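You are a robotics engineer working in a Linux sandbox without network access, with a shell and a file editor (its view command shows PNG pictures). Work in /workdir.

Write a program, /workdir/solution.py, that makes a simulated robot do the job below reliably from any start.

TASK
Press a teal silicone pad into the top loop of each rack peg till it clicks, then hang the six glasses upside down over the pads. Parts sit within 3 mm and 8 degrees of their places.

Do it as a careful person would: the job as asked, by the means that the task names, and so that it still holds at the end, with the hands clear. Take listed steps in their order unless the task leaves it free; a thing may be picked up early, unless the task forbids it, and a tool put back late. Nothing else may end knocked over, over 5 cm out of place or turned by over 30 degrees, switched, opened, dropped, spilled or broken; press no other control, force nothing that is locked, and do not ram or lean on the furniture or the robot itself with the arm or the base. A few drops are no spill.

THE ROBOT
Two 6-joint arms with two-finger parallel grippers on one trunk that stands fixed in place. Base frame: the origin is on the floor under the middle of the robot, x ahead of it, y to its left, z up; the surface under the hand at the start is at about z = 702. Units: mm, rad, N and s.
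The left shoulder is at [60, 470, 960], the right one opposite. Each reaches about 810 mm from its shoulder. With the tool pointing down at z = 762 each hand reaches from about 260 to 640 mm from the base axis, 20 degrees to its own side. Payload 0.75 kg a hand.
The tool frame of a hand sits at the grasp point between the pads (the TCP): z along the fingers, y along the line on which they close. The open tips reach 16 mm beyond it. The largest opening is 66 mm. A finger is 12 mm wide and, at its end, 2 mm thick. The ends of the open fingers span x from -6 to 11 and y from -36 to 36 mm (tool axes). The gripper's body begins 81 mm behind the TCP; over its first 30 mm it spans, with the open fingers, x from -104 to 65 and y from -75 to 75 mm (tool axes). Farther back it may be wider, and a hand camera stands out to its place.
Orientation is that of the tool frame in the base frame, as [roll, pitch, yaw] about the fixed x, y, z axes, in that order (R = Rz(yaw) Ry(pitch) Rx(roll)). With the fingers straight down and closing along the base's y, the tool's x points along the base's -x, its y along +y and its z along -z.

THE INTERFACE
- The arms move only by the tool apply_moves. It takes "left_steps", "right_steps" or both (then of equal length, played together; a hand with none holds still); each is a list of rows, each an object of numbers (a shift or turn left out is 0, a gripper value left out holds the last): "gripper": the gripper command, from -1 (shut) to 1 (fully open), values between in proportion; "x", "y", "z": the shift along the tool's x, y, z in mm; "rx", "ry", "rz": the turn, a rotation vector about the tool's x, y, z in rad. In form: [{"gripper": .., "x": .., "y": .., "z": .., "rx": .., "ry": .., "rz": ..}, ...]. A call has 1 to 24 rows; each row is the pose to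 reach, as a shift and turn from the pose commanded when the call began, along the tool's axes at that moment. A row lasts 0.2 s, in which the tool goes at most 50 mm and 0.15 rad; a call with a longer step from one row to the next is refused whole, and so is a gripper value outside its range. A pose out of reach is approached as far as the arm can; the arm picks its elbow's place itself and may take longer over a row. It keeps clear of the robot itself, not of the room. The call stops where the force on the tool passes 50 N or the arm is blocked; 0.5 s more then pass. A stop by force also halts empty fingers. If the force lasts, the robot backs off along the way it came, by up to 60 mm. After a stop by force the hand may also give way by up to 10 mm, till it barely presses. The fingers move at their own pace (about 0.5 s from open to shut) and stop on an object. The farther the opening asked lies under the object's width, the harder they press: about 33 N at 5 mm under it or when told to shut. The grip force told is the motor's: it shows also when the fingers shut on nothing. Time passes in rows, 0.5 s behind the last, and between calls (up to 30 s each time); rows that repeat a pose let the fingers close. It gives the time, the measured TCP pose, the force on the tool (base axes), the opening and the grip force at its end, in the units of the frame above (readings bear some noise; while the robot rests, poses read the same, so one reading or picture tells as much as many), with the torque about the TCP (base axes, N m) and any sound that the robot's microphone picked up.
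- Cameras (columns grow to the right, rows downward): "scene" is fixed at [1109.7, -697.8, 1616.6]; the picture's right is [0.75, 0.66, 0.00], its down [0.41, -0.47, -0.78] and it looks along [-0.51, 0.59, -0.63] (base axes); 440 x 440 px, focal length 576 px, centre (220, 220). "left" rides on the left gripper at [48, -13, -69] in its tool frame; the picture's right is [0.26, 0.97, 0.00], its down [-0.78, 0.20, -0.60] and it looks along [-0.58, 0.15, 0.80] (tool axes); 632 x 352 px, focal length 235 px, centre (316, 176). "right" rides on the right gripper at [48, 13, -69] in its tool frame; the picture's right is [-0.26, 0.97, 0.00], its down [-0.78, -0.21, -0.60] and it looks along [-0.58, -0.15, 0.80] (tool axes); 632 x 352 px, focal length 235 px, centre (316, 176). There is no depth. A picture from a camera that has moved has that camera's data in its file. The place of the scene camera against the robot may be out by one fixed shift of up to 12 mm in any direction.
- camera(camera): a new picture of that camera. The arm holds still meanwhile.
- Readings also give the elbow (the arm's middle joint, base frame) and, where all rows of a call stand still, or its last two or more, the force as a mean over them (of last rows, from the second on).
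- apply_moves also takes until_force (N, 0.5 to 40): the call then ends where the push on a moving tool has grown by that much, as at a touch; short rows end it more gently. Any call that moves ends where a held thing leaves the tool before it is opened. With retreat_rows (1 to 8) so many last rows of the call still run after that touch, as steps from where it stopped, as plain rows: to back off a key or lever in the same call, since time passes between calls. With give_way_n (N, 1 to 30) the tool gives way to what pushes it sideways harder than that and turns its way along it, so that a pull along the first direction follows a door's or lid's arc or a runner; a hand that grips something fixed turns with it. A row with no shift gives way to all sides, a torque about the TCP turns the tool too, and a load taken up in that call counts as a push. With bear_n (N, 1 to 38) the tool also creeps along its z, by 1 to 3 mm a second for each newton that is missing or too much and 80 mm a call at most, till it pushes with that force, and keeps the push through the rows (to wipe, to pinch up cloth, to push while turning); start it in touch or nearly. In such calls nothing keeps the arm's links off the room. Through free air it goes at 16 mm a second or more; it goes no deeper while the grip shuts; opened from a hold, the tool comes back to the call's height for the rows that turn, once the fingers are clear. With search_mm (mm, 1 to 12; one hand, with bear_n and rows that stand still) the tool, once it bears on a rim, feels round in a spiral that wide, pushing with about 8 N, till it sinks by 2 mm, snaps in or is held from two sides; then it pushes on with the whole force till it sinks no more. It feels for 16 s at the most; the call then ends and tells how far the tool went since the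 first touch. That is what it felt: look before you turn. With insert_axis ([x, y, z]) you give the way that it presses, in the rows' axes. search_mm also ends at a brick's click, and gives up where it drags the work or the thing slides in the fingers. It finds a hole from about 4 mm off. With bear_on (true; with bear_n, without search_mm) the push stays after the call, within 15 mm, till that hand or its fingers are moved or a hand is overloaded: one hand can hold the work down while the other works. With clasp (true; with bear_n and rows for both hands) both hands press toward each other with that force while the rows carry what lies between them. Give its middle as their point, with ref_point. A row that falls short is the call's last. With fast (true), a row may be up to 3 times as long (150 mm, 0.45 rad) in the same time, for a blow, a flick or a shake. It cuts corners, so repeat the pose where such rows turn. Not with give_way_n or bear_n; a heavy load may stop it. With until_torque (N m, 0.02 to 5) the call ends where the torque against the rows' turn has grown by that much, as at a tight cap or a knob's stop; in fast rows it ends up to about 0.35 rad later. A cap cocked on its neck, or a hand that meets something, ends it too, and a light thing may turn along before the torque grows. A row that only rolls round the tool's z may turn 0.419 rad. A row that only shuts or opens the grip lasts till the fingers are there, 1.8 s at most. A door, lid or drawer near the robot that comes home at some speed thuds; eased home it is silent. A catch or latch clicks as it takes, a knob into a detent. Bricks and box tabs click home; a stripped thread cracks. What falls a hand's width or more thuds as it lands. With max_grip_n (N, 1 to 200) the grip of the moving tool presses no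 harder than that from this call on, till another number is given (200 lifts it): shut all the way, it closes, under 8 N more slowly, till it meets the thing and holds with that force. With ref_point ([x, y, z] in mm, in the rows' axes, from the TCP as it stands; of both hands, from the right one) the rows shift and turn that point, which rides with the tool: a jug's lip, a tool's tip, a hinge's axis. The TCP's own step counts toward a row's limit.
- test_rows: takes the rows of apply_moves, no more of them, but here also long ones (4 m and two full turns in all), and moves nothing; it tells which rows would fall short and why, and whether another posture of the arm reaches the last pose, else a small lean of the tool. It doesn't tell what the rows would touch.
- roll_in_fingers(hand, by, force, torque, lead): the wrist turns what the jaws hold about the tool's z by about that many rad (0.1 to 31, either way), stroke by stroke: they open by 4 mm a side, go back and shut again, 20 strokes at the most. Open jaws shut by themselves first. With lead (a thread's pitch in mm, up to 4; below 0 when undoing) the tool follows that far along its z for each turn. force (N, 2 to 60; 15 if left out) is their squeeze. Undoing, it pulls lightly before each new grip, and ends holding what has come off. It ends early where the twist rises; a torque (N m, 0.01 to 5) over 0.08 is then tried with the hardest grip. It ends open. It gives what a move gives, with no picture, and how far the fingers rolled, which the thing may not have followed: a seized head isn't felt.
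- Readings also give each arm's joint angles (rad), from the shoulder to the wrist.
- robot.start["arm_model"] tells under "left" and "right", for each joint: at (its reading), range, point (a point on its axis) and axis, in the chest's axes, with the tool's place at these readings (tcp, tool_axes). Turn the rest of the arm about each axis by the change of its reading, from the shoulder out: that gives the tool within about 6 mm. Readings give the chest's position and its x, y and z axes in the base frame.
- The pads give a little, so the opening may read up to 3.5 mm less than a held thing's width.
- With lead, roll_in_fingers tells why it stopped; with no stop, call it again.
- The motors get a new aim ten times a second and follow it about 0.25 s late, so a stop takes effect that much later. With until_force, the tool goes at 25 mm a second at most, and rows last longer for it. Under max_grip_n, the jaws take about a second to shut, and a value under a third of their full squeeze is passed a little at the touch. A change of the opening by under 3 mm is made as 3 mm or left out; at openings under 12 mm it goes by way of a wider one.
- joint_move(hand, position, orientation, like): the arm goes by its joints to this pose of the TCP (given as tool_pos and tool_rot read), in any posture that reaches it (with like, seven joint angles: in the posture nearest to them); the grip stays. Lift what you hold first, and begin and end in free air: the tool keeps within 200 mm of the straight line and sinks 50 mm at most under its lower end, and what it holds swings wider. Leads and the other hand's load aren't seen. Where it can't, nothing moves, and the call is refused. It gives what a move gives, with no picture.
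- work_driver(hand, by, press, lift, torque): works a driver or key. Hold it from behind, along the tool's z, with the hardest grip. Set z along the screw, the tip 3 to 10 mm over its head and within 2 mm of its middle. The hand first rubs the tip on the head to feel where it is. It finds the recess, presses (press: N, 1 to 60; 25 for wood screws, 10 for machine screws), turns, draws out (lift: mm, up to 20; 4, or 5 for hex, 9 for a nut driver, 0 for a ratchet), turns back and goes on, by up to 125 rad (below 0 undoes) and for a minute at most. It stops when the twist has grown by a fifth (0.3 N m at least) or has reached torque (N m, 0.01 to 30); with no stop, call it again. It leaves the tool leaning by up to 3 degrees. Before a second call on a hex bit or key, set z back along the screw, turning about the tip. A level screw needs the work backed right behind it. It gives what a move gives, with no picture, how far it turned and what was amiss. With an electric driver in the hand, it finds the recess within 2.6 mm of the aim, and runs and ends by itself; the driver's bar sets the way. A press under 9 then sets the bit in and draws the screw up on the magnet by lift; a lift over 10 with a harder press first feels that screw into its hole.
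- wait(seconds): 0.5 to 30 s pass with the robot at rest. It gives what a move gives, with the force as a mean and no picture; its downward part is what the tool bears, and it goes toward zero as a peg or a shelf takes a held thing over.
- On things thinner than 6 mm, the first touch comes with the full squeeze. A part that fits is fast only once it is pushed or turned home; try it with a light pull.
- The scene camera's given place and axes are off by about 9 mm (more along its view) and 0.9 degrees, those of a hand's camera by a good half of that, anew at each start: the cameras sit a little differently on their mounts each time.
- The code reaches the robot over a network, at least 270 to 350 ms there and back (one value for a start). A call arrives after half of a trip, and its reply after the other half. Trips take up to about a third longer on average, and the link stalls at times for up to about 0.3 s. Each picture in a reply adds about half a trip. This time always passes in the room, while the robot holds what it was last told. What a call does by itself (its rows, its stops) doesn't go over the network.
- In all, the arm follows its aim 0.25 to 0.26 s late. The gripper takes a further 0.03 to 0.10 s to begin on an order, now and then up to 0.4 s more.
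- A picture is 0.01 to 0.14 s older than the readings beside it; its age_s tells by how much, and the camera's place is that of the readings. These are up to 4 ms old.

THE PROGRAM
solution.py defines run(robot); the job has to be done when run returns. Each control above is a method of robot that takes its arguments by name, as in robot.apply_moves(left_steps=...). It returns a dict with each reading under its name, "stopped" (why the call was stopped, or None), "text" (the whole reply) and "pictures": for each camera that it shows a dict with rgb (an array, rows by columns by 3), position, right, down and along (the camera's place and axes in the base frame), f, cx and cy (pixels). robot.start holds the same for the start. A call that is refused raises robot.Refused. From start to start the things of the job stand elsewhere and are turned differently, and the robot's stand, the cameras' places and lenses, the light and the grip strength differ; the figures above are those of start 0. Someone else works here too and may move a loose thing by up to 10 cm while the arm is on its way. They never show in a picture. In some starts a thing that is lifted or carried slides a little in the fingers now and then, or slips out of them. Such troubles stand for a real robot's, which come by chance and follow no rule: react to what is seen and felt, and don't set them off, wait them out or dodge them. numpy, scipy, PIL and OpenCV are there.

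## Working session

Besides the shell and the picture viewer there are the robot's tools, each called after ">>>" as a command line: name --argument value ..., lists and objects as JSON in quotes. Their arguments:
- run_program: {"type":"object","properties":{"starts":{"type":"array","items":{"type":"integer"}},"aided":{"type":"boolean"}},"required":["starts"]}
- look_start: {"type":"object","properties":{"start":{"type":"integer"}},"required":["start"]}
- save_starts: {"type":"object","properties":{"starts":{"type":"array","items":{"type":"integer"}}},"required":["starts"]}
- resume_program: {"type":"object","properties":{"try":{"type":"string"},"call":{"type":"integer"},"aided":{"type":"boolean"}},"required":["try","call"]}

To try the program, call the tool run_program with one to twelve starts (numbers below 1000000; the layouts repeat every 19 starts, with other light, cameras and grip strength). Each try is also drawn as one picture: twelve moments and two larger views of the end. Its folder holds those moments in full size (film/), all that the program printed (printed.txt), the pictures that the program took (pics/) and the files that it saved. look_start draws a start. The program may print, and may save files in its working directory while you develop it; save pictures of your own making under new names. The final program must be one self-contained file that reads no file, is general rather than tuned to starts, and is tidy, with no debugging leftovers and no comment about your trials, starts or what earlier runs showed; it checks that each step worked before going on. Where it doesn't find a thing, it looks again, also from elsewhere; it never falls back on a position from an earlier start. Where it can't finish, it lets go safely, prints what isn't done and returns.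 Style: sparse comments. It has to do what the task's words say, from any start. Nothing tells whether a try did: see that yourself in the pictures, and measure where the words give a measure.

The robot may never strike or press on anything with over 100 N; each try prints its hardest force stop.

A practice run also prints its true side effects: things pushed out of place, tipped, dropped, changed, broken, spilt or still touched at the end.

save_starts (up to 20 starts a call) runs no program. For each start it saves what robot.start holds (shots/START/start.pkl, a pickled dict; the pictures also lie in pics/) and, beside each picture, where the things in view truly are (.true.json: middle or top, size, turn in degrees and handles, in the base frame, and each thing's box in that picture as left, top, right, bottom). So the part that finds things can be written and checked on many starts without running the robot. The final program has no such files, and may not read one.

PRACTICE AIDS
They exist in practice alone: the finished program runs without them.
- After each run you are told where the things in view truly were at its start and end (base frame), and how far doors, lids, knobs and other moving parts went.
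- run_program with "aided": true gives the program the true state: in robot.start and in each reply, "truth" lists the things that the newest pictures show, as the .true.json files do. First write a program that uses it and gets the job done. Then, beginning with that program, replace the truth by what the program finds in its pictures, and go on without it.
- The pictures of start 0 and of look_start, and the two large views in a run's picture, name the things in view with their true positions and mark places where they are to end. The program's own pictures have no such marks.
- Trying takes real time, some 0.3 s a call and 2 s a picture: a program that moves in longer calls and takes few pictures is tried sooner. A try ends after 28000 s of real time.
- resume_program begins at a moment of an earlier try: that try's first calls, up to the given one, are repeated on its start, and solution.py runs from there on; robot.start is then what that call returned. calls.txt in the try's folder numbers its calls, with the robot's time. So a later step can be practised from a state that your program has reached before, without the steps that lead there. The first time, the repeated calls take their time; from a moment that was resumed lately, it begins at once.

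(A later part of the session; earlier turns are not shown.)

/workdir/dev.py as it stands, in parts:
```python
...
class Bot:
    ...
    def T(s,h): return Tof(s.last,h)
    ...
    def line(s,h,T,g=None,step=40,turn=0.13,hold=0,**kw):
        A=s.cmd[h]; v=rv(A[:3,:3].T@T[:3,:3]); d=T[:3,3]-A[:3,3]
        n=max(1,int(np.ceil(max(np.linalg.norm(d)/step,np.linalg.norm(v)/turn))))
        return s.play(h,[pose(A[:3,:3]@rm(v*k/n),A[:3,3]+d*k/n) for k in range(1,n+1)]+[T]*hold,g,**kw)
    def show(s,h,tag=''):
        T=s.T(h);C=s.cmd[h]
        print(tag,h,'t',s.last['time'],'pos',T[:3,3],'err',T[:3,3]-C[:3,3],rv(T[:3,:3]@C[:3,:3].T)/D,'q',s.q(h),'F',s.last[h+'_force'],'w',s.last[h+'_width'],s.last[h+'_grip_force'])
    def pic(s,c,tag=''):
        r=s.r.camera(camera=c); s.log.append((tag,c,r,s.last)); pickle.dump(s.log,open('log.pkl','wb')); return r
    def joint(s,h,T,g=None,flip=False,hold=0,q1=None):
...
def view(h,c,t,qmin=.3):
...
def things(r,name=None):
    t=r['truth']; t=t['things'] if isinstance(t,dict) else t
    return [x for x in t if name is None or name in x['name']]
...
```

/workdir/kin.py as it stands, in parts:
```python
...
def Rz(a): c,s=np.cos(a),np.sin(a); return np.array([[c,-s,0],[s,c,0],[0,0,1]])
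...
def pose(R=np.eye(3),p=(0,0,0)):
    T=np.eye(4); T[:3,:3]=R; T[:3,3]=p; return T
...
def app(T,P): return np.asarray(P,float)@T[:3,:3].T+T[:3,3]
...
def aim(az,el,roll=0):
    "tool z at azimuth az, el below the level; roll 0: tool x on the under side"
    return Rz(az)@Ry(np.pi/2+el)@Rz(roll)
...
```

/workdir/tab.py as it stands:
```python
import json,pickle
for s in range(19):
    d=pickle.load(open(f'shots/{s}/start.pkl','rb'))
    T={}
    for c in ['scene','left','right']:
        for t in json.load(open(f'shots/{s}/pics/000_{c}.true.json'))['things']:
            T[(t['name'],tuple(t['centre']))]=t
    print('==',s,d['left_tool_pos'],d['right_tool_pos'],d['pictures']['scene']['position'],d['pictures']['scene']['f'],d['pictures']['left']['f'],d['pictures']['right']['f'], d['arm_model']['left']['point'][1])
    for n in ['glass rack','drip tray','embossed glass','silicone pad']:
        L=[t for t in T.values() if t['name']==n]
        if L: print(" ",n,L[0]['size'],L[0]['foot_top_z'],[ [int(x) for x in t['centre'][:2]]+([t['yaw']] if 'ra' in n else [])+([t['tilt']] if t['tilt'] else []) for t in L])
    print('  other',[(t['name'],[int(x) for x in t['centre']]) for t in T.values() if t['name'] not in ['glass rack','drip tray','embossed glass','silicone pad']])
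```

```bash
cd /workdir && cat ba1.py ba3.py tru.py mont.py zoom.py; ls runs runs/008_start0 runs/008_start0/pics | head -120
```

```text
from kin import *
import json,glob,cv2,pickle,sys
from scipy.optimize import least_squares
from scipy import ndimage as ndi
from PIL import Image
from mont import mont
np.set_printoptions(precision=2,suppress=True,linewidth=160)
P0=dict(P=97,W=15.4,fx=40,fz=34,kx=57.2,kz=171,a=8.5,sl=-3,rx=26.3,rz=30,gx=84,gy=123.5,gr=31,gz=9,hy=128.5,hz=203,hb=60,ht=226.5,hy2=128.5,f=235.2,k1=0)
def model(p):
    L=[]
    def seg(a,b,n,r,tag): 
        a=np.array(a,float);b=np.array(b,float)
        for t in (np.arange(n)+.5)/n: L.append((*(a+(b-a)*t),*unit(b-a),r,tag))
    def arc(c,u,v,a0,a1,n,r,tag):
        for t in a0+(a1-a0)*(np.arange(n)+.5)/n: L.append((*(c+u*np.cos(t)+v*np.sin(t)),*unit(-u*np.sin(t)+v*np.cos(t)),r,tag))
    for s in (-1,1):
        d=np.array([s*np.cos(p['sl']/57.3),0,np.sin(p['sl']/57.3)]); Y=np.array([0,1.,0])
        for g in (-1,0,1):
            k=np.array([s*p['kx'],g*p['P'],p['kz']]); f=np.array([s*p['fx'],g*p['P'],p['fz']])
            for w in (-1,1):
                seg(f+Y*w*p['W'],k+Y*w*p['W'],10,1.2,0); seg(k+Y*w*p['W'],k+Y*w*p['W']+d*p['a'],2,1.2,1)
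                seg(f+Y*w*p['W'],f+Y*w*p['W']-[s*9,0,0],1,1.2,5)
            arc(k+d*p['a'],Y*p['W'],d*p['W'],0,np.pi,10,1.2,1)
        seg((s*p['rx'],-105,p['rz']),(s*p['rx'],105,p['rz']),16,1.6,2)
        seg((-45,s*p['gy'],p['gz']),(45,s*p['gy'],p['gz']),6,3,3)
        for g in (-1,1):
            arc(np.array([s*(p['gx']-p['gr']),g*(p['gy']-p['gr']),p['gz']]),np.array([s*p['gr'],0,0]),Y*g*p['gr'],0,np.pi/2,5,3,3)
        seg((0,s*p['hy'],30),(0,s*p['hy'],185),10,3.7,4)
        seg((0,s*70,p['hz']),(0,s*115,p['hz']),4,3.7,4)
    for y in np.linspace(-50,50,9):
        u=np.pi/2*y/p['hb']; L.append((0,y,p['hz']+(p['ht']-p['hz'])*np.cos(u),*unit([0,1,-(p['ht']-p['hz'])*np.sin(u)*np.pi/2/p['hb']]),3.7,4))
    return np.array(L)
def gold(rgb):
    im=rgb.astype(np.float32); med=np.median(im[im.sum(2)>150],0); im=im*med.mean()/med
    return np.clip(((im[...,0]+im[...,1])/2-im[...,2]-.5*np.abs(im[...,0]*.85-im[...,1]))/(im.mean(2)+30),-.05,.5)
def proj(C,X,p):
    c=app(inv(C),X); z=np.maximum(c[:,2],1); n=c[:,:2]/z[:,None]; n=n*(1+p['k1']*.01*np.minimum((n**2).sum(1),4))[:,None]; return n*p['f']+[315.5,175.5],c[:,2]
def search(G,C,M,p,rng):
    uv,z=proj(C,M[:,:3],p); t=proj(C,M[:,:3]+M[:,3:6],p)[0]-uv; tn=np.linalg.norm(t,axis=1); t/=tn[:,None]+1e-9; n=t[:,::-1]*[1,-1]
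    ok=(z>30)&(uv[:,0]>3)&(uv[:,0]<628)&(uv[:,1]>3)&(uv[:,1]<348)&(tn*z/235>.25)
    w=np.clip(M[:,6]*235/np.maximum(z,30),.8,15); out=[]
    for i in np.where(ok)[0]:
        s=np.arange(-rng-3*w[i]-2,rng+3*w[i]+2.01,.5); a=np.arange(-2,3)*min(1,tn[i])
        q=uv[i]+s[:,None,None]*n[i]+a[None,:,None]*t[i]
        pr=ndi.map_coordinates(G,[q[...,1],q[...,0]],order=1,mode='nearest').mean(1)
        sg=2*np.hypot(w[i]*.9,.8); r=-ndi.gaussian_filter1d(pr,sg,order=2,mode='nearest')*sg*sg
        pk=[j for j in range(1,len(s)-1) if r[j]>=r[j-1] and r[j]>r[j+1] and r[j]>.025 and abs(s[j])<=rng]
        if not pk: continue
        j=max(pk,key=lambda j:r[j]*np.exp(-(s[j]/rng)**2)); d=s[j]+.25*(r[j-1]-r[j+1])/(r[j-1]-2*r[j]+r[j+1])
        out.append((i,*(uv[i]+d*n[i]),*n[i],1/np.hypot(1,w[i]*.4)))
    return np.array(out).reshape(-1,6)
def rs(C,M,p,m): return ((proj(C,M[m[:,0].astype(int),:3],p)[0]-m[:,1:3])*m[:,3:5]).sum(1)*m[:,5]
def coarse(G,C,M,p):
    B=ndi.gaussian_filter(np.clip(G-.03,0,.2),2)-ndi.gaussian_filter(np.clip(G-.03,0,.2),8); best=(-1,)
    for a in np.arange(-6,6.1,.75):
      for b in np.arange(-6,6.1,.75):
        for c in np.arange(-6,6.1,1.5):
            K=C@pose(rm(np.radians([a,b,c]))); uv,z=proj(K,M[:,:3],p); u=np.round(uv).astype(int); ok=(z>30)&(u[:,0]>=0)&(u[:,0]<632)&(u[:,1]>=0)&(u[:,1]<352)
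            s=B[u[ok,1],u[ok,0]].sum()
            if s>best[0]: best=(s,K)
    return best[1]
def draw(rgb,C,M,p,k=2):
    im=cv2.resize(rgb,None,fx=k,fy=k,interpolation=cv2.INTER_CUBIC); uv,z=proj(C,M[:,:3],p)
    for u in uv[z>20]: cv2.circle(im,tuple(np.round(((u+.5)*k-.5)*16).astype(int).clip(-99999,99999).tolist()),20,(255,0,0),-1,cv2.LINE_AA,4)
    return im
if __name__=='__main__':
    RK=pose(Rz(np.radians(5)),(574,17,701.4))
    fs=[f'runs/004_start0/pics/{k}' for k in '000_right 002_right 005_right 007_right 025_right 027_right 032_right 035_right 037_left 040_left 042_left 056_left 092_left 097_left'.split()]+[f'runs/003_start0/pics/{k}_right' for k in ['003','006','008','010']]
    p=dict(P0); M=model(p); V=[]
    for f in fs:
        rgb=np.array(Image.open(f+'.png').convert('RGB')); G=gold(rgb); C0=inv(RK)@camT(json.load(open(f+'.json'))); C=coarse(G,C0,M,p)
        for rng in (10,7,4,3):
            m=search(G,C,M,p,rng); s=least_squares(lambda d:np.r_[rs(C@pose(rm(d[:3]),d[3:]),M,p,m),d[:3]*10,d[3:]/10],np.zeros(6),loss='cauchy',f_scale=rng/4); C=C@pose(rm(s.x[:3]),s.x[3:])
        V.append([f,rgb,G,C0,C]); print(f,len(m),np.median(np.abs(s.fun)))
    keys=[k for k in p if k not in ('hy','ht','hy2','f','k1')]
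    for it,rng in enumerate((8,8,6,4,3,2.5)):
        M=model(p); ms=[search(v[2],v[4],M,p,rng) for v in V]; n=len(keys)
        cache={}
        def res(x):
            q=dict(p); q.update(zip(keys,x[:n])); kk=x[:n].tobytes()
            if kk not in cache: cache[kk]=model(q)
            M=cache[kk]
            return np.concatenate([rs(v[4]@pose(rm(x[n+6*i:n+6*i+3]/100),x[n+6*i+3:n+6*i+6]),M,q,ms[i]) for i,v in enumerate(V)]+[x[n:]*.02])
        s=least_squares(res,np.r_[[p[k] for k in keys],np.zeros(6*len(V))],loss='cauchy',f_scale=rng/5,max_nfev=15)
        p.update(zip(keys,s.x[:n]))
        for i,v in enumerate(V): v[4]=v[4]@pose(rm(s.x[n+6*i:n+6*i+3]/100),s.x[n+6*i+3:n+6*i+6])
        print({k:round(float(v),2) for k,v in p.items()},np.median(np.abs(s.fun)))
    M=model(p)
    for v,m in zip(V,ms): print(v[0],len(m),np.median(np.abs(rs(v[4],M,p,m))).round(2),rv(v[4][:3,:3]@v[3][:3,:3].T)*57.3,v[4][:3,3]-v[3][:3,3])
    pickle.dump((p,[(v[0],v[4]) for v in V]),open('tmp/ba1.pkl','wb'))
    mont([draw(V[i][1],V[i][4],M,p) for i in (2,4,5,11,12,16)],2,.75)
from ba1 import *
import ba1
p,VV=pickle.load(open('tmp/ba2.pkl','rb'))
k=0.92
P0=dict(W=14.8,fx=39.3,fz=37,a=8.2,sl=-2.4,rx=25.7,rz=31.8,gx=83,gy=127,gr=31,gz=11,hb=60,ht=227,f=235.2,k1=0,h0=127,h1=121.3,hz=200,hz2=200,kx=55,kz=168.6,y0=-9.5,P=93,b0=227,b1=226,b2=222,b3=217,b4=210)
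def model(p):
    L=[]
    def seg(a,b,n,r,tag): 
        a=np.array(a,float);b=np.array(b,float)
        for t in (np.arange(n)+.5)/n: L.append((*(a+(b-a)*t),*unit(b-a),r,tag))
    def arc(c,u,v,a0,a1,n,r,tag):
        for t in a0+(a1-a0)*(np.arange(n)+.5)/n: L.append((*(c+u*np.cos(t)+v*np.sin(t)),*unit(-u*np.sin(t)+v*np.cos(t)),r,tag))
    for s in (-1,1):
        d=np.array([s*np.cos(p['sl']/57.3),0,np.sin(p['sl']/57.3)]); Y=np.array([0,1.,0]); S='A' if s<0 else 'B'
        for g in (-1,0,1):
            k=np.array([s*p['kx'],p['y0']+g*p['P'],p['kz']]); f=np.array([s*p['fx'],p['y0']+g*p['P'],p['fz']])
            for w in (-1,1):
                seg(f+Y*w*p['W'],k+Y*w*p['W'],10,1.2,0); seg(k+Y*w*p['W'],k+Y*w*p['W']+d*p['a'],2,1.2,1)
                seg(f+Y*w*p['W'],f+Y*w*p['W']-[s*9,0,0],1,1.2,5)
            arc(k+d*p['a'],Y*p['W'],d*p['W'],0,np.pi,10,1.2,1)
        seg((s*p['rx'],-100,p['rz']),(s*p['rx'],100,p['rz']),16,1.6,2)
        seg((-45,s*p['gy'],p['gz']),(45,s*p['gy'],p['gz']),6,3,3)
        for g in (-1,1):
            arc(np.array([g*(p['gx']-p['gr']),s*(p['gy']-p['gr']),p['gz']]),np.array([g*p['gr'],0,0]),Y*s*p['gr'],0,np.pi/2,5,3,3)
        seg((0,s*p['h0'],30),(0,s*p['h1'],185),10,3.7,4)
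        seg((0,s*70,p['hz']),(0,s*110,p['hz2']),4,3.7,4)
    hz=p['hz']
    for y in np.linspace(-45,45,9):
        u=np.pi/2*y/p['hb']; L.append((0,y,p['b%d'%round(abs(y)/11.25)],*unit([0,1,-(p['ht']-hz)*np.sin(u)*np.pi/2/p['hb']]),3.7,4))
    return np.array(L)
if __name__=='__main__':
    RK=pose(Rz(np.radians(5)),(574,17,701.4))
    pads=app(inv(RK),[[433,-37,711],[472,-287,711],[320,-17,711],[406,-137,711],[473,-222,711],[531,-302,711]])
    p=dict(P0); V=[]
    for f,C in VV:
        rgb=np.array(Image.open(f+'.png').convert('RGB')); G=gold(rgb); C0=inv(RK)@camT(json.load(open(f+'.json')))
        C=C.copy(); C=pose(rm(np.radians([-.3,1.4,0])),[1.3,1.4,0])@C
        im=rgb.astype(float); t=(im[...,1]>1.6*im[...,0])&(im[...,1]>50)&(im[...,1]>im[...,2]*.95); n,lab,st,ce=cv2.connectedComponentsWithStats(t.astype(np.uint8))
        uv,z=proj(C,pads,p); po=[]
        for j in range(1,n):
            x,y,w,h,a=st[j]
            if a>80 and x>1 and y>1 and x+w<631 and y+h<351 and a>.7*w*h:
                d=np.linalg.norm(uv-ce[j],axis=1); i=d.argmin()
                if d[i]<14: po.append((i,*ce[j]))
        V.append([f,rgb,G,C0,C,np.array(po).reshape(-1,3)])
    keys=[k for k in p if k not in ('f','k1','hb','ht')]
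    for it,rng in enumerate((6,4,3,2.5,2)):
        M=model(p); ms=[search(v[2],v[4],M,p,rng) for v in V]; n=len(keys)
        cache={}
        def res(x):
            q=dict(p); q.update(zip(keys,x[:n])); kk=x[:n].tobytes()
            if kk not in cache: cache[kk]=model(q)
            M=cache[kk]; o=[x[n:]*.02]
            for i,v in enumerate(V):
                C=v[4]@pose(rm(x[n+6*i:n+6*i+3]/100),x[n+6*i+3:n+6*i+6]); o.append(rs(C,M,q,ms[i])); o.append((proj(C,pads[v[5][:,0].astype(int)],q)[0]-v[5][:,1:]).ravel()*.7)
            return np.concatenate(o)
        s=least_squares(res,np.r_[[p[k] for k in keys],np.zeros(6*len(V))],loss='cauchy',f_scale=rng/5,max_nfev=25)
        p.update(zip(keys,s.x[:n]))
        for i,v in enumerate(V): v[4]=v[4]@pose(rm(s.x[n+6*i:n+6*i+3]/100),s.x[n+6*i+3:n+6*i+6])
    print({k:round(float(v),2) for k,v in p.items()},np.median(np.abs(s.fun)))
    M=model(p)
    for v,m in zip(V,ms): print(v[0][-9:],len(m),np.median(np.abs(rs(v[4],M,p,m))).round(2),rv(v[4][:3,:3]@v[3][:3,:3].T)*57.3,v[4][:3,3]-v[3][:3,3],(proj(v[4],pads[v[5][:,0].astype(int)],p)[0]-v[5][:,1:]).ravel().round(1))
    pickle.dump((p,[(v[0],v[4]) for v in V]),open('tmp/ba3.pkl','wb'))
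    mont([draw(V[i][1],V[i][4],M,p) for i in (2,4,5,11,12,16)],2,.75)
import json,pickle,numpy as np
def truth(s):
    T={}
    for c in ['scene','left','right']:
        for t in json.load(open(f'/workdir/shots/{s}/pics/000_{c}.true.json'))['things']: T[(t['name'],tuple(t['centre']))]=t
    return {k:[t for t in T.values() if n in t['name']] for k,n in dict(rack='glass rack',glass='embossed',pad='silicone').items()}
def start(s): return pickle.load(open(f'/workdir/shots/{s}/start.pkl','rb'))
import sys
from PIL import Image, ImageDraw
def mont(fs,cols=2,scale=1.0,out='tmp/a.png'):
    ims=[Image.open(f).convert('RGB') if isinstance(f,str) else Image.fromarray(f) for f in fs]
    w=int(max(i.width for i in ims)*scale);h=int(max(i.height for i in ims)*scale)
    W=Image.new('RGB',(w*cols,h*((len(ims)+cols-1)//cols)))
    for k,i in enumerate(ims):
        i=i.resize((int(i.width*scale),int(i.height*scale)),Image.LANCZOS)
        if isinstance(fs[k],str): ImageDraw.Draw(i).text((3,3),fs[k].split('/')[-1],fill=(255,255,0))
        W.paste(i,(w*(k%cols),h*(k//cols)))
    W.save(out)
if __name__=='__main__': mont(sys.argv[3:],int(sys.argv[1]),float(sys.argv[2]))
import sys,numpy as np
from PIL import Image, ImageDraw
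def zoom(f,box,k,out,gamma=0.8,grid=20):
    im=Image.open(f).convert('RGB') if isinstance(f,str) else Image.fromarray(f)
    im=im.crop(box); im=im.resize((im.width*k,im.height*k),Image.BICUBIC)
    im=Image.fromarray((255*(np.asarray(im)/255.)**gamma).astype(np.uint8))
    d=ImageDraw.Draw(im)
    if grid:
      for x in range(-(-box[0]//grid)*grid,box[2],grid): d.text(((x-box[0])*k+2,0),str(x),fill=(255,0,255)); d.line([((x-box[0])*k,0),((x-box[0])*k,16)],fill=(255,0,255))
      for y in range(-(-box[1]//grid)*grid,box[3],grid): d.text((0,(y-box[1])*k+2),str(y),fill=(255,0,255)); d.line([(0,(y-box[1])*k),(16,(y-box[1])*k)],fill=(255,0,255))
    im.save(out)
if __name__=='__main__': zoom(sys.argv[1],tuple(map(int,sys.argv[2:6])),int(sys.argv[6]),sys.argv[7])
runs:
002_start1
003_start0
004_start0
005_start0
006_start0
008_start0
008_start1
008_start17
008_start2
008_start3
008_start4

runs/008_start0:
calls.txt
film
film.png
log.pkl
pics
printed.txt
solution.py

runs/008_start0/pics:
000_left.json
000_left.png
000_right.json
000_right.png
000_scene.json
000_scene.png
003_left.json
003_left.png
006_left.json
006_left.png
008_left.json
008_left.png
010_left.json
010_left.png
015_right.json
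015_right.png
018_right.json
018_right.png
020_right.json
020_right.png
022_right.json
022_right.png
026_left.json
026_left.png
029_left.json
029_left.png
031_left.json
031_left.png
033_left.json
033_left.png
036_left.json
036_left.png
038_left.json
038_left.png
040_left.json
040_left.png
043_left.json
043_left.png
045_left.json
045_left.png
048_left.json
048_left.png
050_left.json
050_left.png
052_left.json
052_left.png
055_left.json
055_left.png
057_left.json
057_left.png
059_left.json
059_left.png
062_left.json
062_left.png
064_left.json
064_left.png
067_left.json
067_left.png
071_right.json
071_right.png
073_right.json
073_right.png
075_right.json
075_right.png
078_right.json
078_right.png
080_right.json
080_right.png
083_right.json
083_right.png
085_right.json
085_right.png
087_right.json
087_right.png
091_right.json
091_right.png
093_right.json
093_right.png
095_right.json
095_right.png
098_right.json
098_right.png
100_right.json
100_right.png
102_right.json
102_right.png
105_right.json
105_right.png
107_right.json
107_right.png
109_right.json
109_right.png
112_right.json
112_right.png
```

View /workdir/start0/pics/000_scene.png

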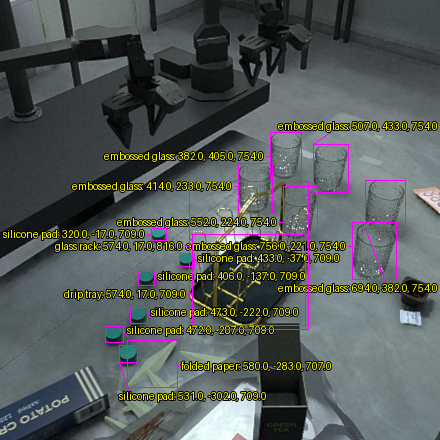

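```bash
cd /workdir && ls runs/005_start0/pics | grep png | tr '\n' ' '; cat runs/005_start0/solution.py; python3 tab.py 2>/dev/null | head -60; python3 mont.py 2 0.9 runs/008_start0/pics/{003_left,010_left,015_right,071_right,080_right,100_right}.png
```

```text
000_left.png 000_right.png 000_scene.png 008_right.png 011_left.png 013_left.png 017_left.png 019_left.png 022_left.png 024_left.png 026_left.png 029_left.png 031_left.png 034_left.png 042_left.png 044_left.png 046_left.png 049_left.png 052_left.png 054_right.png 057_right.png 060_left.png 063_left.png 065_left.png 069_left.png 070_scene.png import sys,os; sys.path.insert(0,'/workdir')
from dev import *
def run(robot):
    b=Bot(robot)
    h='right'
    print(robot.test_rows(right_steps=[dict(x=10),dict(x=-400)])['text'])
    b.joint(h,P(h,(406,-137,780),90)); b.show(h)
    b.line(h,P(h,(406,-137,723),90),step=15); b.show(h)
    b.line(h,b.cmd[h],g=-1,hold=2); b.show(h)
    b.line(h,P(h,(406,-137,780),90),step=15); b.show(h)
    b.joint(h,P(h,(330,-20,1000),90)); b.show(h); b.pic(h)
    for c,t in [((300,130,990),(335,-9,982)),((310,90,975),(335,-9,982)),((200,200,1060),(335,-9,1060))]:
        b.joint('left',view('left',c,t)); b.show('left'); b.pic('left')
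    for ro in (-30,-60,-90,-120,30,60):
        b.joint(h,P(h,(330,-20,1000),90,ro)); b.pic('left')
    b.joint(h,P(h,(330,-20,1060),40,0)); b.pic('left')
    b.joint(h,P(h,(406,-137,780),90)); b.show(h)
    b.line(h,P(h,(406,-137,723),90),step=15); b.show(h)
    b.line(h,b.cmd[h],g=1,hold=2); b.show(h)
    b.line(h,P(h,(406,-137,900),90)); b.show(h)
    h='left'
    g=np.array([414,233,0]); a=azim(h,g); n=np.array([-np.sin(a),np.cos(a),0])
    p=g+n*40
    b.joint(h,P(h,p+[0,0,880],90),g=0); b.show(h); b.pic(h)
    b.line(h,P(h,p+[0,0,795],90),step=15); b.show(h); b.pic(h)
    b.line(h,b.cmd[h],g=-1,hold=3); b.show(h); b.pic(h)
    b.line(h,P(h,p+[0,0,900],90),step=15,hold=3); b.show(h); b.pic(h)
    b.joint(h,P(h,(330,100,1080),90)); b.show(h); r=b.pic(h)
    print([t for t in r['truth']['things'] if t['centre'][2]>900] if isinstance(r['truth'],dict) else [t for t in r['truth'] if t['centre'][2]>900])
    for c,t in [((280,-90,1020),(300,75,1020)),((280,-60,980),(300,75,990))]:
        b.joint('right',view('right',c,t)); b.show('right'); b.pic('right')
    b.joint('right',view('right',(280,-200,1020),(300,75,1020)))
    for el,ro in ((60,0),(40,0),(40,90),(40,-90)):
        b.joint(h,P(h,(330,100,1120),el,ro),hold=3); b.show(h); r=b.pic(h)
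        print([t for t in r['truth']['things'] if t['centre'][2]>900] if isinstance(r['truth'],dict) else [t for t in r['truth'] if t['centre'][2]>900])
    b.pic('scene')
== 0 [367.3, 303.3, 1021.4] [345.6, -62.9, 1014.9] [1109.7 -697.8 1616.6] 576.0 235.2 235.2 [60.0, 470.0, 0.0]
  glass rack [262.0, 171.0, 229.0] [701.0, 930.0] [[574, 17, -85.0]]
  drip tray [249.0, 179.0, 15.0] [701.0, 717.0] [[574, 17, -85.0]]
  embossed glass [83.0, 83.0, 104.0] [701.0, 806.0] [[382, 405], [507, 433], [414, 233], [552, 224], [694, 382], [756, 221]]
  silicone pad [34.0, 34.0, 16.0] [701.0, 717.0] [[433, -37], [472, -287], [320, -17], [406, -137], [473, -222], [531, -302]]
  other [('folded paper', [580, -283, 707])]
== 1 [309.8, 171.5, 1077.9] [332.7, -116.5, 975.5] [ 763.  -457.8 1603.8] 441.2 235.2 235.2 [60.0, 470.0, 0.0]
  glass rack [262.0, 171.0, 229.0] [712.0, 941.0] [[546, -65, -91.0]]
  drip tray [249.0, 179.0, 15.0] [712.0, 727.0] [[546, -65, -91.0]]
  embossed glass [83.0, 83.0, 104.0] [712.0, 816.0] [[371, 392], [561, 312], [418, 177], [552, 142], [695, 306], [699, 152]]
  silicone pad [34.0, 34.0, 16.0] [712.0, 728.0] [[366, -76], [368, -395], [212, -242], [454, -246], [386, -332], [396, -205]]
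  other [('folded paper', [516, -364, 717]), ('folded paper', [618, -305, 719])]
== 2 [389.9, 317.5, 1027.3] [281.9, -61.3, 1042.5] [ 564.7 -538.7 1452.4] 433.4 235.2 235.2 [60.0, 470.0, 0.0]
  glass rack [262.0, 171.0, 229.0] [709.0, 938.0] [[521, 138, -72.0]]
  drip tray [249.0, 179.0, 15.0] [709.0, 724.0] [[521, 138, -72.0]]
  embossed glass [83.0, 83.0, 104.0] [709.0, 813.0] [[259, 490], [445, 540], [372, 335], [343, 184], [528, 464], [675, 288]]
  silicone pad [34.0, 34.0, 16.0] [709.0, 725.0] [[417, -72], [513, -118], [334, 44], [454, -173], [593, -56], [540, -197]]
  other []
== 3 [380.9, 171.6, 989.1] [326.5, -134.2, 1037.5] [ 699.4 -474.  1594.2] 425.0 235.2 235.2 [60.0, 470.0, 0.0]
  glass rack [262.0, 171.0, 229.0] [703.0, 932.0] [[560, -97, -82.0]]
  drip tray [249.0, 179.0, 15.0] [703.0, 718.0] [[560, -97, -82.0]]
  embossed glass [83.0, 83.0, 104.0] [703.0, 807.0] [[355, 323], [603, 403], [367, 165], [492, 158], [661, 269], [624, 114]]
  silicone pad [34.0, 34.0, 16.0] [703.0, 719.0] [[382, 63], [562, -302], [264, -343], [495, -355], [421, -299], [405, -118]]
  other []
== 4 [317.6, 156.4, 1029.7] [320.0, -149.7, 1013.5] [ 413.9 -570.2 1655.9] 427.8 235.2 235.2 [60.0, 470.0, 0.0]
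  glass rack [262.0, 171.0, 229.0] [698.0, 927.0] [[594, -22, -74.0]]
  drip tray [249.0, 179.0, 15.0] [698.0, 713.0] [[594, -22, -74.0]]
  embossed glass [83.0, 83.0, 104.0] [698.0, 802.0] [[339, 394], [605, 467], [403, 272], [528, 153], [530, 330], [618, 228]]
  silicone pad [34.0, 34.0, 16.0] [698.0, 714.0] [[541, -408], [449, -84], [425, -298], [454, -168], [658, -192], [582, -270]]
  other []
== 5 [340.4, 243.6, 1081.6] [342.7, -79.7, 1025.8] [ 837.8 -328.5 1600.2] 444.2 235.2 235.2 [60.0, 470.0, 0.0]
  glass rack [262.0, 171.0, 229.0] [708.0, 937.0] [[573, 38, -74.0]]
  drip tray [249.0, 179.0, 15.0] [708.0, 723.0] [[573, 38, -74.0]]
  embossed glass [83.0, 83.0, 104.0] [708.0, 812.0] [[338, 382], [445, 406], [374, 209], [564, 245], [613, 392], [683, 274]]
  silicone pad [34.0, 34.0, 16.0] [708.0, 724.0] [[438, -33], [620, -156], [318, -181], [529, -166], [589, -231], [531, -259]]
  other []
== 6 [359.4, 213.7, 1056.2] [272.5, -94.3, 1069.7] [ 545.5  939.4 1472.5] 466.7 235.2 235.2 [60.0, 470.0, 0.0]
  glass rack [262.0, 171.0, 229.0] [708.0, 937.0] [[609, 81, -80.0]]
  drip tray [249.0, 179.0, 15.0] [708.0, 724.0] [[609, 81, -80.0]]
  embossed glass [83.0, 83.0, 104.0] [708.0, 813.0] [[402, 429], [506, 563], [433, 274], [570, 280], [591, 423], [763, 237]]
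  silicone pad [34.0, 34.0, 16.0] [708.0, 724.0] [[488, -210], [448, 93], [393, -197], [583, -144], [457, -7], [553, -226]]
  other []
== 7 [334.0, 706.6, 988.3] [368.7, -196.8, 1032.1] [ 940.  -500.8 1530.7] 422.3 235.2 235.2 [60.0, 470.0, 0.0]
  glass rack [262.0, 171.0, 229.0] [695.0, 924.0] [[578, -60, -83.0]]
  drip tray [249.0, 179.0, 15.0] [695.0, 710.0] [[578, -60, -83.0]]
  embossed glass [83.0, 83.0, 104.0] [695.0, 799.0] [[473, 445], [676, 390], [382, 210], [612, 133], [651, 253], [533, 236]]
  silicone pad [34.0, 34.0, 16.0] [695.0, 711.0] [[541, -317], [436, -158], [285, -168], [459, -297], [443, -237], [550, -384]]
  other [('folded paper', [591, -360, 701])]
== 8 [264.8, 117.9, 1074.8] [398.4, -191.8, 971.7] [ 746.7  508.6 1682.4] 427.3 235.2 235.2 [60.0, 470.0, 0.0]
  glass rack [262.0, 171.0, 229.0] [708.0, 937.0] [[551, -115, -89.0]]
  drip tray [249.0, 179.0, 15.0] [708.0, 724.0] [[551, -115, -89.0]]
  embossed glass [83.0, 83.0, 104.0] [708.0, 813.0] [[556, 451], [458, 262], [428, 99], [547, 104], [719, 215], [579, 282]]
  silicone pad [34.0, 34.0, 16.0] [708.0, 724.0] [[470, -442], [509, -303], [220, -248], [390, -19], [388, -291], [457, -390]]
  other [('folded paper', [534, -414, 714]), ('folded paper', [628, -343, 714])]
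== 9 [346.4, 64.4, 973.4] [309.3, -171.4, 1089.3] [ 772.6 -554.  1617.2] 444.1 235.2 235.2 [60.0, 470.0, 0.0]
  glass rack [262.0, 171.0, 229.0] [712.0, 941.0] [[560, -154, -97.0]]
  drip tray [249.0, 179.0, 15.0] [712.0, 727.0] [[560, -154, -97.0]]
  embossed glass [83.0, 83.0, 104.0] [712.0, 816.0] [[459, 292], [584, 236], [435, 168], [403, -25], [708, 176], [639, 39]]
  silicone pad [34.0, 34.0, 16.0] [712.0, 728.0] [[406, -121], [400, -209], [198, -437], [461, -389], [387, -373], [374, -303]]
  other []
```

View /workdir/tmp/a.png

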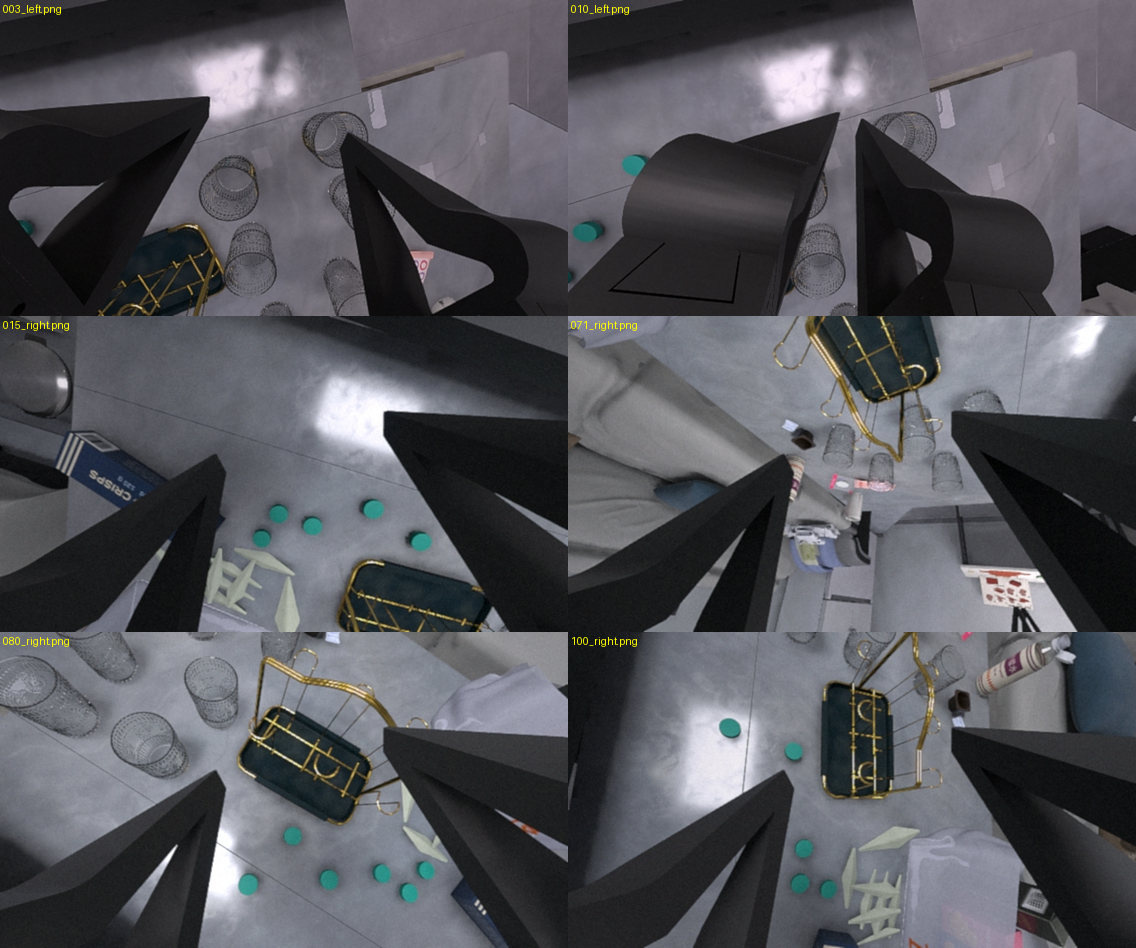

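```bash
cd /workdir && cat > solution.py <<'EOF'
import sys,os; sys.path.insert(0,'/workdir')
from dev import *
def held(b,name,near,c='right'):
    r=b.pic(c); L=things(r,name)
    return min(L,key=lambda t:np.linalg.norm(np.subtract(t['centre'],near)))
def shift(T,d): return pose(T[:3,:3],T[:3,3]+d)
def run(robot):
    b=Bot(robot); h='right'
    rk=things(robot.start,'rack')[0]; tz=rk['foot_top_z'][0]
    RK=pose(Rz((rk['yaw']+90)*D),(*rk['centre'][:2],tz))
    b.joint('left',view('left',(370,20,960),(480,-140,880)))
    for pad,L,mode in (((396,-205),(-63.4,-101.6,164.5),0),((454,-246),(-63.4,-8.3,164.5),1)):
        R=aim(0,np.pi/2)
        b.joint(h,pose(R,(*pad,tz+90)),g=.6)
        b.line(h,pose(R,(*pad,tz+24)),step=15); b.show(h)
        b.line(h,b.cmd[h],g=-1,hold=2); b.show(h)
        b.line(h,pose(R,(pad[0]-40,pad[1],tz+230)))
        L=app(RK,L); print('loop',L)
        b.line(h,pose(R,L+[0,0,50]))
        for up in (25,25,18,16,16):
            t=held(b,'pad',L); e=L+[0,0,up]-t['centre']; print(t['centre'],t.get('tilt'),b.T(h)[:3,3])
            b.line(h,shift(b.cmd[h],e),step=10)
        t=held(b,'pad',L); print(t); b.pic('left')
        for k in range(12 if mode==0 else 4):
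            r=b.line(h,shift(b.cmd[h],[0,0,-3])); t=held(b,'pad',L)
            print(k,t['centre'],t.get('tilt'),b.T(h)[:3,3],b.cmd[h][2,3],r['right_force'],[l for l in r['text'].split('\n') if 'sound' in l or 'click' in l])
        print(r['text']); print(r.keys())
        b.pic('left')
        b.line(h,b.cmd[h],g=.5,hold=2); b.line(h,shift(b.cmd[h],[0,0,70]),step=15); print(held(b,'pad',L)); b.pic('left')
        b.line(h,shift(b.cmd[h],[-80,-80,0]))
EOF
```

```text
(no output)
```

>>> run_program --starts '[1]' --aided true

```text
start 1: the program crashed; ended at 48 s after 49 calls; force stops 0; side effects: none; picture: runs/009_start1/film.png
truly, at the start (base frame, mm): embossed glass middle [371.0, 392.0, 764.0], turned 136.0 degrees; embossed glass middle [561.0, 312.0, 764.0], turned 93.0 degrees; embossed glass middle [418.0, 177.0, 764.0], turned 144.0 degrees; embossed glass middle [552.0, 142.0, 764.0], turned 24.0 degrees; embossed glass middle [695.0, 306.0, 764.0], turned 107.0 degrees; embossed glass middle [699.0, 152.0, 764.0], turned 84.0 degrees; silicone pad middle [366.0, -76.0, 720.0], turned -110.0 degrees; silicone pad middle [368.0, -395.0, 720.0], turned 88.0 degrees; silicone pad middle [212.0, -242.0, 720.0], turned -22.0 degrees; silicone pad middle [454.0, -246.0, 720.0], turned 103.0 degrees; silicone pad middle [386.0, -332.0, 720.0], turned -69.0 degrees; silicone pad middle [396.0, -205.0, 720.0], turned -6.0 degrees; glass rack middle [546.0, -65.0, 826.0], turned -91.0 degrees; drip tray middle [546.0, -65.0, 720.0], turned -91.0 degrees; folded paper middle [516.0, -364.0, 717.0], its own corners [[521.0, -301.0, 725.0], [505.0, -426.0, 712.0], [512.0, -427.0, 712.0], [526.0, -301.0, 725.0]], 100% lying open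; folded paper middle [618.0, -305.0, 719.0], its own corners [[554.0, -357.0, 720.0], [652.0, -313.0, 712.0], [620.0, -271.0, 712.0], [551.0, -353.0, 720.0]], 100% lying open
truly, at the end (base frame, mm): embossed glass middle [371.0, 392.0, 764.0], turned 136.0 degrees; embossed glass middle [561.0, 312.0, 764.0], turned 93.0 degrees; embossed glass middle [418.0, 177.0, 764.0], turned 144.0 degrees; embossed glass middle [552.0, 142.0, 764.0], turned 24.0 degrees; embossed glass middle [695.0, 306.0, 764.0], turned 107.0 degrees; embossed glass middle [699.0, 152.0, 764.0], turned 84.0 degrees; silicone pad middle [366.0, -76.0, 720.0], turned -110.0 degrees; silicone pad middle [368.0, -395.0, 720.0], turned 88.0 degrees; silicone pad middle [212.0, -242.0, 720.0], turned -22.0 degrees; silicone pad middle [454.0, -246.0, 720.0], turned 103.0 degrees; silicone pad middle [386.0, -332.0, 720.0], turned -69.0 degrees; silicone pad middle [396.0, -205.0, 720.0], turned -6.0 degrees; glass rack middle [539.0, -71.0, 826.0], turned -93.0 degrees; drip tray middle [540.0, -70.0, 720.0], turned -93.0 degrees; folded paper middle [516.0, -364.0, 717.0], its own corners [[521.0, -301.0, 725.0], [505.0, -426.0, 712.0], [512.0, -427.0, 712.0], [526.0, -301.0, 725.0]], 100% lying open; folded paper middle [618.0, -305.0, 719.0], its own corners [[554.0, -357.0, 720.0], [652.0, -313.0, 712.0], [620.0, -271.0, 712.0], [551.0, -353.0, 720.0]], 100% lying open
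truly, parts that move: tea box flap turns from 0 (shut) to 160 (open) degrees: 127.9 at the start, 127.9 to 127.9 on the way, 127.9 at the end
] 1782.0 [14.8, 11.2, 2.8] []
9 [454.0, -246.0, 720.0] 0 [ 490.2 -125.7  972.4] 1779.0 [14.4, 12.1, 3.1] []
10 [454.0, -246.0, 720.0] 0 [ 490.2 -125.6  970.2] 1776.0 [14.6, 11.7, 2.6] []
11 [454.0, -246.0, 720.0] 0 [ 490.4 -125.8  966.9] 1773.0 [15.3, 12.0, 3.3] []
time: 40.1
left_tool_pos: [420.3, -49.6, 948.9]
left_tool_rot: [2.873, 0.829, 1.81]
left_force: [-0.3, 0.2, -0.1]
left_torque: [0.14, -0.01, -0.03]
left_width: 66.0
left_grip_force: 0.0
left_joint angles: [0.962, 0.525, 0.0, 1.424, 0.024, 0.332, -0.271]
left_elbow: [175.1, 304.1, 1189.9]
right_tool_pos: [490.4, -125.8, 966.9]
right_tool_rot: [-3.133, -0.017, -3.136]
right_force: [15.3, 12.0, 3.3]
right_torque: [-0.14, 0.08, 0.06]
right_width: 0.0
right_grip_force: 25.0
right_joint angles: [0.674, 0.806, 0.0, 0.625, 0.003, 1.73, 0.668]
right_elbow: [261.9, -308.9, 1125.0]
right joints allow a turn about the tool's z of: [2.269, -3.665]
chest position: [0.1, -0.1, 960.1]
chest axes: [[1.0, 0.0, 0.0], [0.0, 1.0, 0.0], [0.0, 0.0, 1.0]]
dict_keys(['stopped', 'text', 'time', 'left_tool_pos', 'left_tool_rot', 'left_force', 'left_torque', 'left_width', 'left_grip_force', 'left_joint angles', 'left_elbow', 'right_tool_pos', 'right_tool_rot', 'right_force', 'right_torque', 'right_width', 'right_grip_force', 'right_joint angles', 'right_elbow', "right joints allow a turn about the tool's z of", 'chest position', 'chest axes', 'truth', 'pictures'])
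{'name': 'silicone pad', 'centre': [454.0, -246.0, 720.0], 'size': [34.0, 34.0, 16.0], 'yaw': 103.0, 'tilt': 0, 'foot_top_z': [712.0, 728.0]}
Traceback (most recent call last):
  File "solution.py", line 14, in run
    b.joint(h,pose(R,(*pad,tz+90)),g=.6)
    ~~~~~~~^^^^^^^^^^^^^^^^^^^^^^^^^^^^^
  File "/workdir/dev.py", line 41, in joint
    return s.play(h,Ts[1:]+Ts[-1:]*hold,g)
           ~~~~~~^^^^^^^^^^^^^^^^^^^^^^^^^
  File "/workdir/dev.py", line 20, in play
    s.last=s.r.apply_moves(**{h+'_steps':s.rows(h,c,g)},**kw); s.cmd[h]=c[-1]
           ~~~~~~~~~~~~~~~^^^^^^^^^^^^^^^^^^^^^^^^^^^^^^^^^^^
Refused: row 1 steps farther than a row can; nothing moved
```

```bash
cd /workdir && head -12 runs/009_start1/printed.txt | cut -c1-260; cat runs/005_start0/printed.txt | head -8 | cut -c1-250
```

```text
 right t 6.6 pos [ 414.5 -193.1  767.4] err [18.5 11.9 31.4] [ 2.988 -3.8   -0.622] q [ 0.663  0.595  1.745 -0.002  0.719  0.674] F [-6.4, -7.1, 26.3] w 53.0 0.1
 right t 8.5 pos [ 415.3 -192.7  766.9] err [19.3 12.3 30.9] [ 3.045 -3.857 -0.618] q [0.663 0.597 1.744 0.002 0.716 0.67 ] F [-5.6, -6.7, 26.0] w 0.0 25.4
loop [ 480.836 -165.478  876.5  ]
[454.0, -246.0, 720.0] 0 [ 477.5 -166.8  927.8]
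[454.0, -246.0, 720.0] 0 [ 494.3 -131.2 1010.2]
[454.0, -246.0, 720.0] 0 [ 493.5 -130.2 1011.8]
[454.0, -246.0, 720.0] 0 [ 493.1 -130.5 1011.8]
[454.0, -246.0, 720.0] 0 [ 493.1 -130.7 1011.9]
{'name': 'silicone pad', 'centre': [454.0, -246.0, 720.0], 'size': [34.0, 34.0, 16.0], 'yaw': 103.0, 'tilt': 0, 'foot_top_z': [712.0, 728.0]}
0 [454.0, -246.0, 720.0] 0 [ 495.  -129.6 1001.7] 1806.0 [8.5, 4.7, -0.9] []
1 [454.0, -246.0, 720.0] 0 [ 491.5 -126.7  996.8] 1803.0 [12.4, 9.6, 2.3] []
2 [454.0, -246.0, 720.0] 0 [ 490.8 -125.2  993.2] 1800.0 [13.1, 10.4, 2.0] []
right hand would fall short: row 2 (row 2: the arm is stretched; short by 324.0 mm and 0.0 rad; no clear posture reaches the last pose from here)
 right t 2.2 pos [ 405.3 -132.8  786.4] err [-0.7  4.2  6.4] [ 0.372 -0.437 -0.21 ] q [0.773 0.675 1.501 0.    0.956 0.01 ] F [-0.1, 1.9, 3.1] w 66.0 0.0
 right t 3.8 pos [ 403.3 -134.3  728.3] err [-2.7  2.7  5.3] [ 0.055 -0.106  0.077] q [0.773 0.794 1.503 0.002 0.843 0.005] F [-3.8, -2.9, 2.9] w 66.0 0.0
 right t 5.4 pos [ 404.4 -132.6  728.4] err [-1.6  4.4  5.4] [ 0.708 -0.272  0.193] q [ 0.773  0.794  1.503  0.005  0.833 -0.002] F [-1.0, -0.2, 2.2] w 30.8 32.6
 right t 7.0 pos [ 402.  -135.2  772.8] err [-4.   1.8 -7.2] [-0.167  0.635  0.19 ] q [ 0.773  0.703  1.503  0.005  0.948 -0.002] F [4.3, 4.9, -4.2] w 30.8 32.9
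 right t 9.1 pos [329.9 -20.9 985.6] err [ -0.1  -0.9 -14.4] [-1.079  0.54   0.071] q [ 1.03   0.651  0.843 -0.002  1.67  -0.002] F [-1.1, -0.1, -4.1] w 30.8 32.8
 left t 14.1 pos [ 345.7   56.8 1001.9] err [2.91  1.21  3.904] [ 0.321 -0.676  0.069] q [ 0.646  0.253  2.018  1.833  0.965 -1.461] F [1.6, 0.0, 2.7] w 66.0 0.0
 left t 16.0 pos [355.   21.2 984.5] err [ 0.061  3.829 -2.217] [ 0.986 -0.74   0.162] q [ 0.688  0.447  1.922  2.047  1.119 -1.429] F [-5.5, 4.2, 1.7] w 66.0 0.0
```

```bash
cd /workdir && sed -i 's/(396,-205)/(368,-395)/; s/(454,-246)/(386,-332)/; s/pose(R,(pad\[0\]-40,pad\[1\],tz+230))/pose(R,(pad[0],pad[1],tz+230))/' solution.py && sed -i 's/print(r\[.text.\]); print(r.keys())/pass/' solution.py && python3 - <<'EOF'
s=open('/workdir/solution.py').read()
s=s.replace("b.line(h,shift(b.cmd[h],e),step=10)","assert np.abs(e).max()<40; b.line(h,shift(b.cmd[h],e),step=10)")
s=s.replace("b.joint('left',view('left',(370,20,960),(480,-140,880)))","b.joint('right',P('right',(330,-330,1000),90)); b.joint('left',view('left',(340,-30,960),(480,-140,880)))")
open('/workdir/solution.py','w').write(s)
EOF
```

```text
(no output)
```

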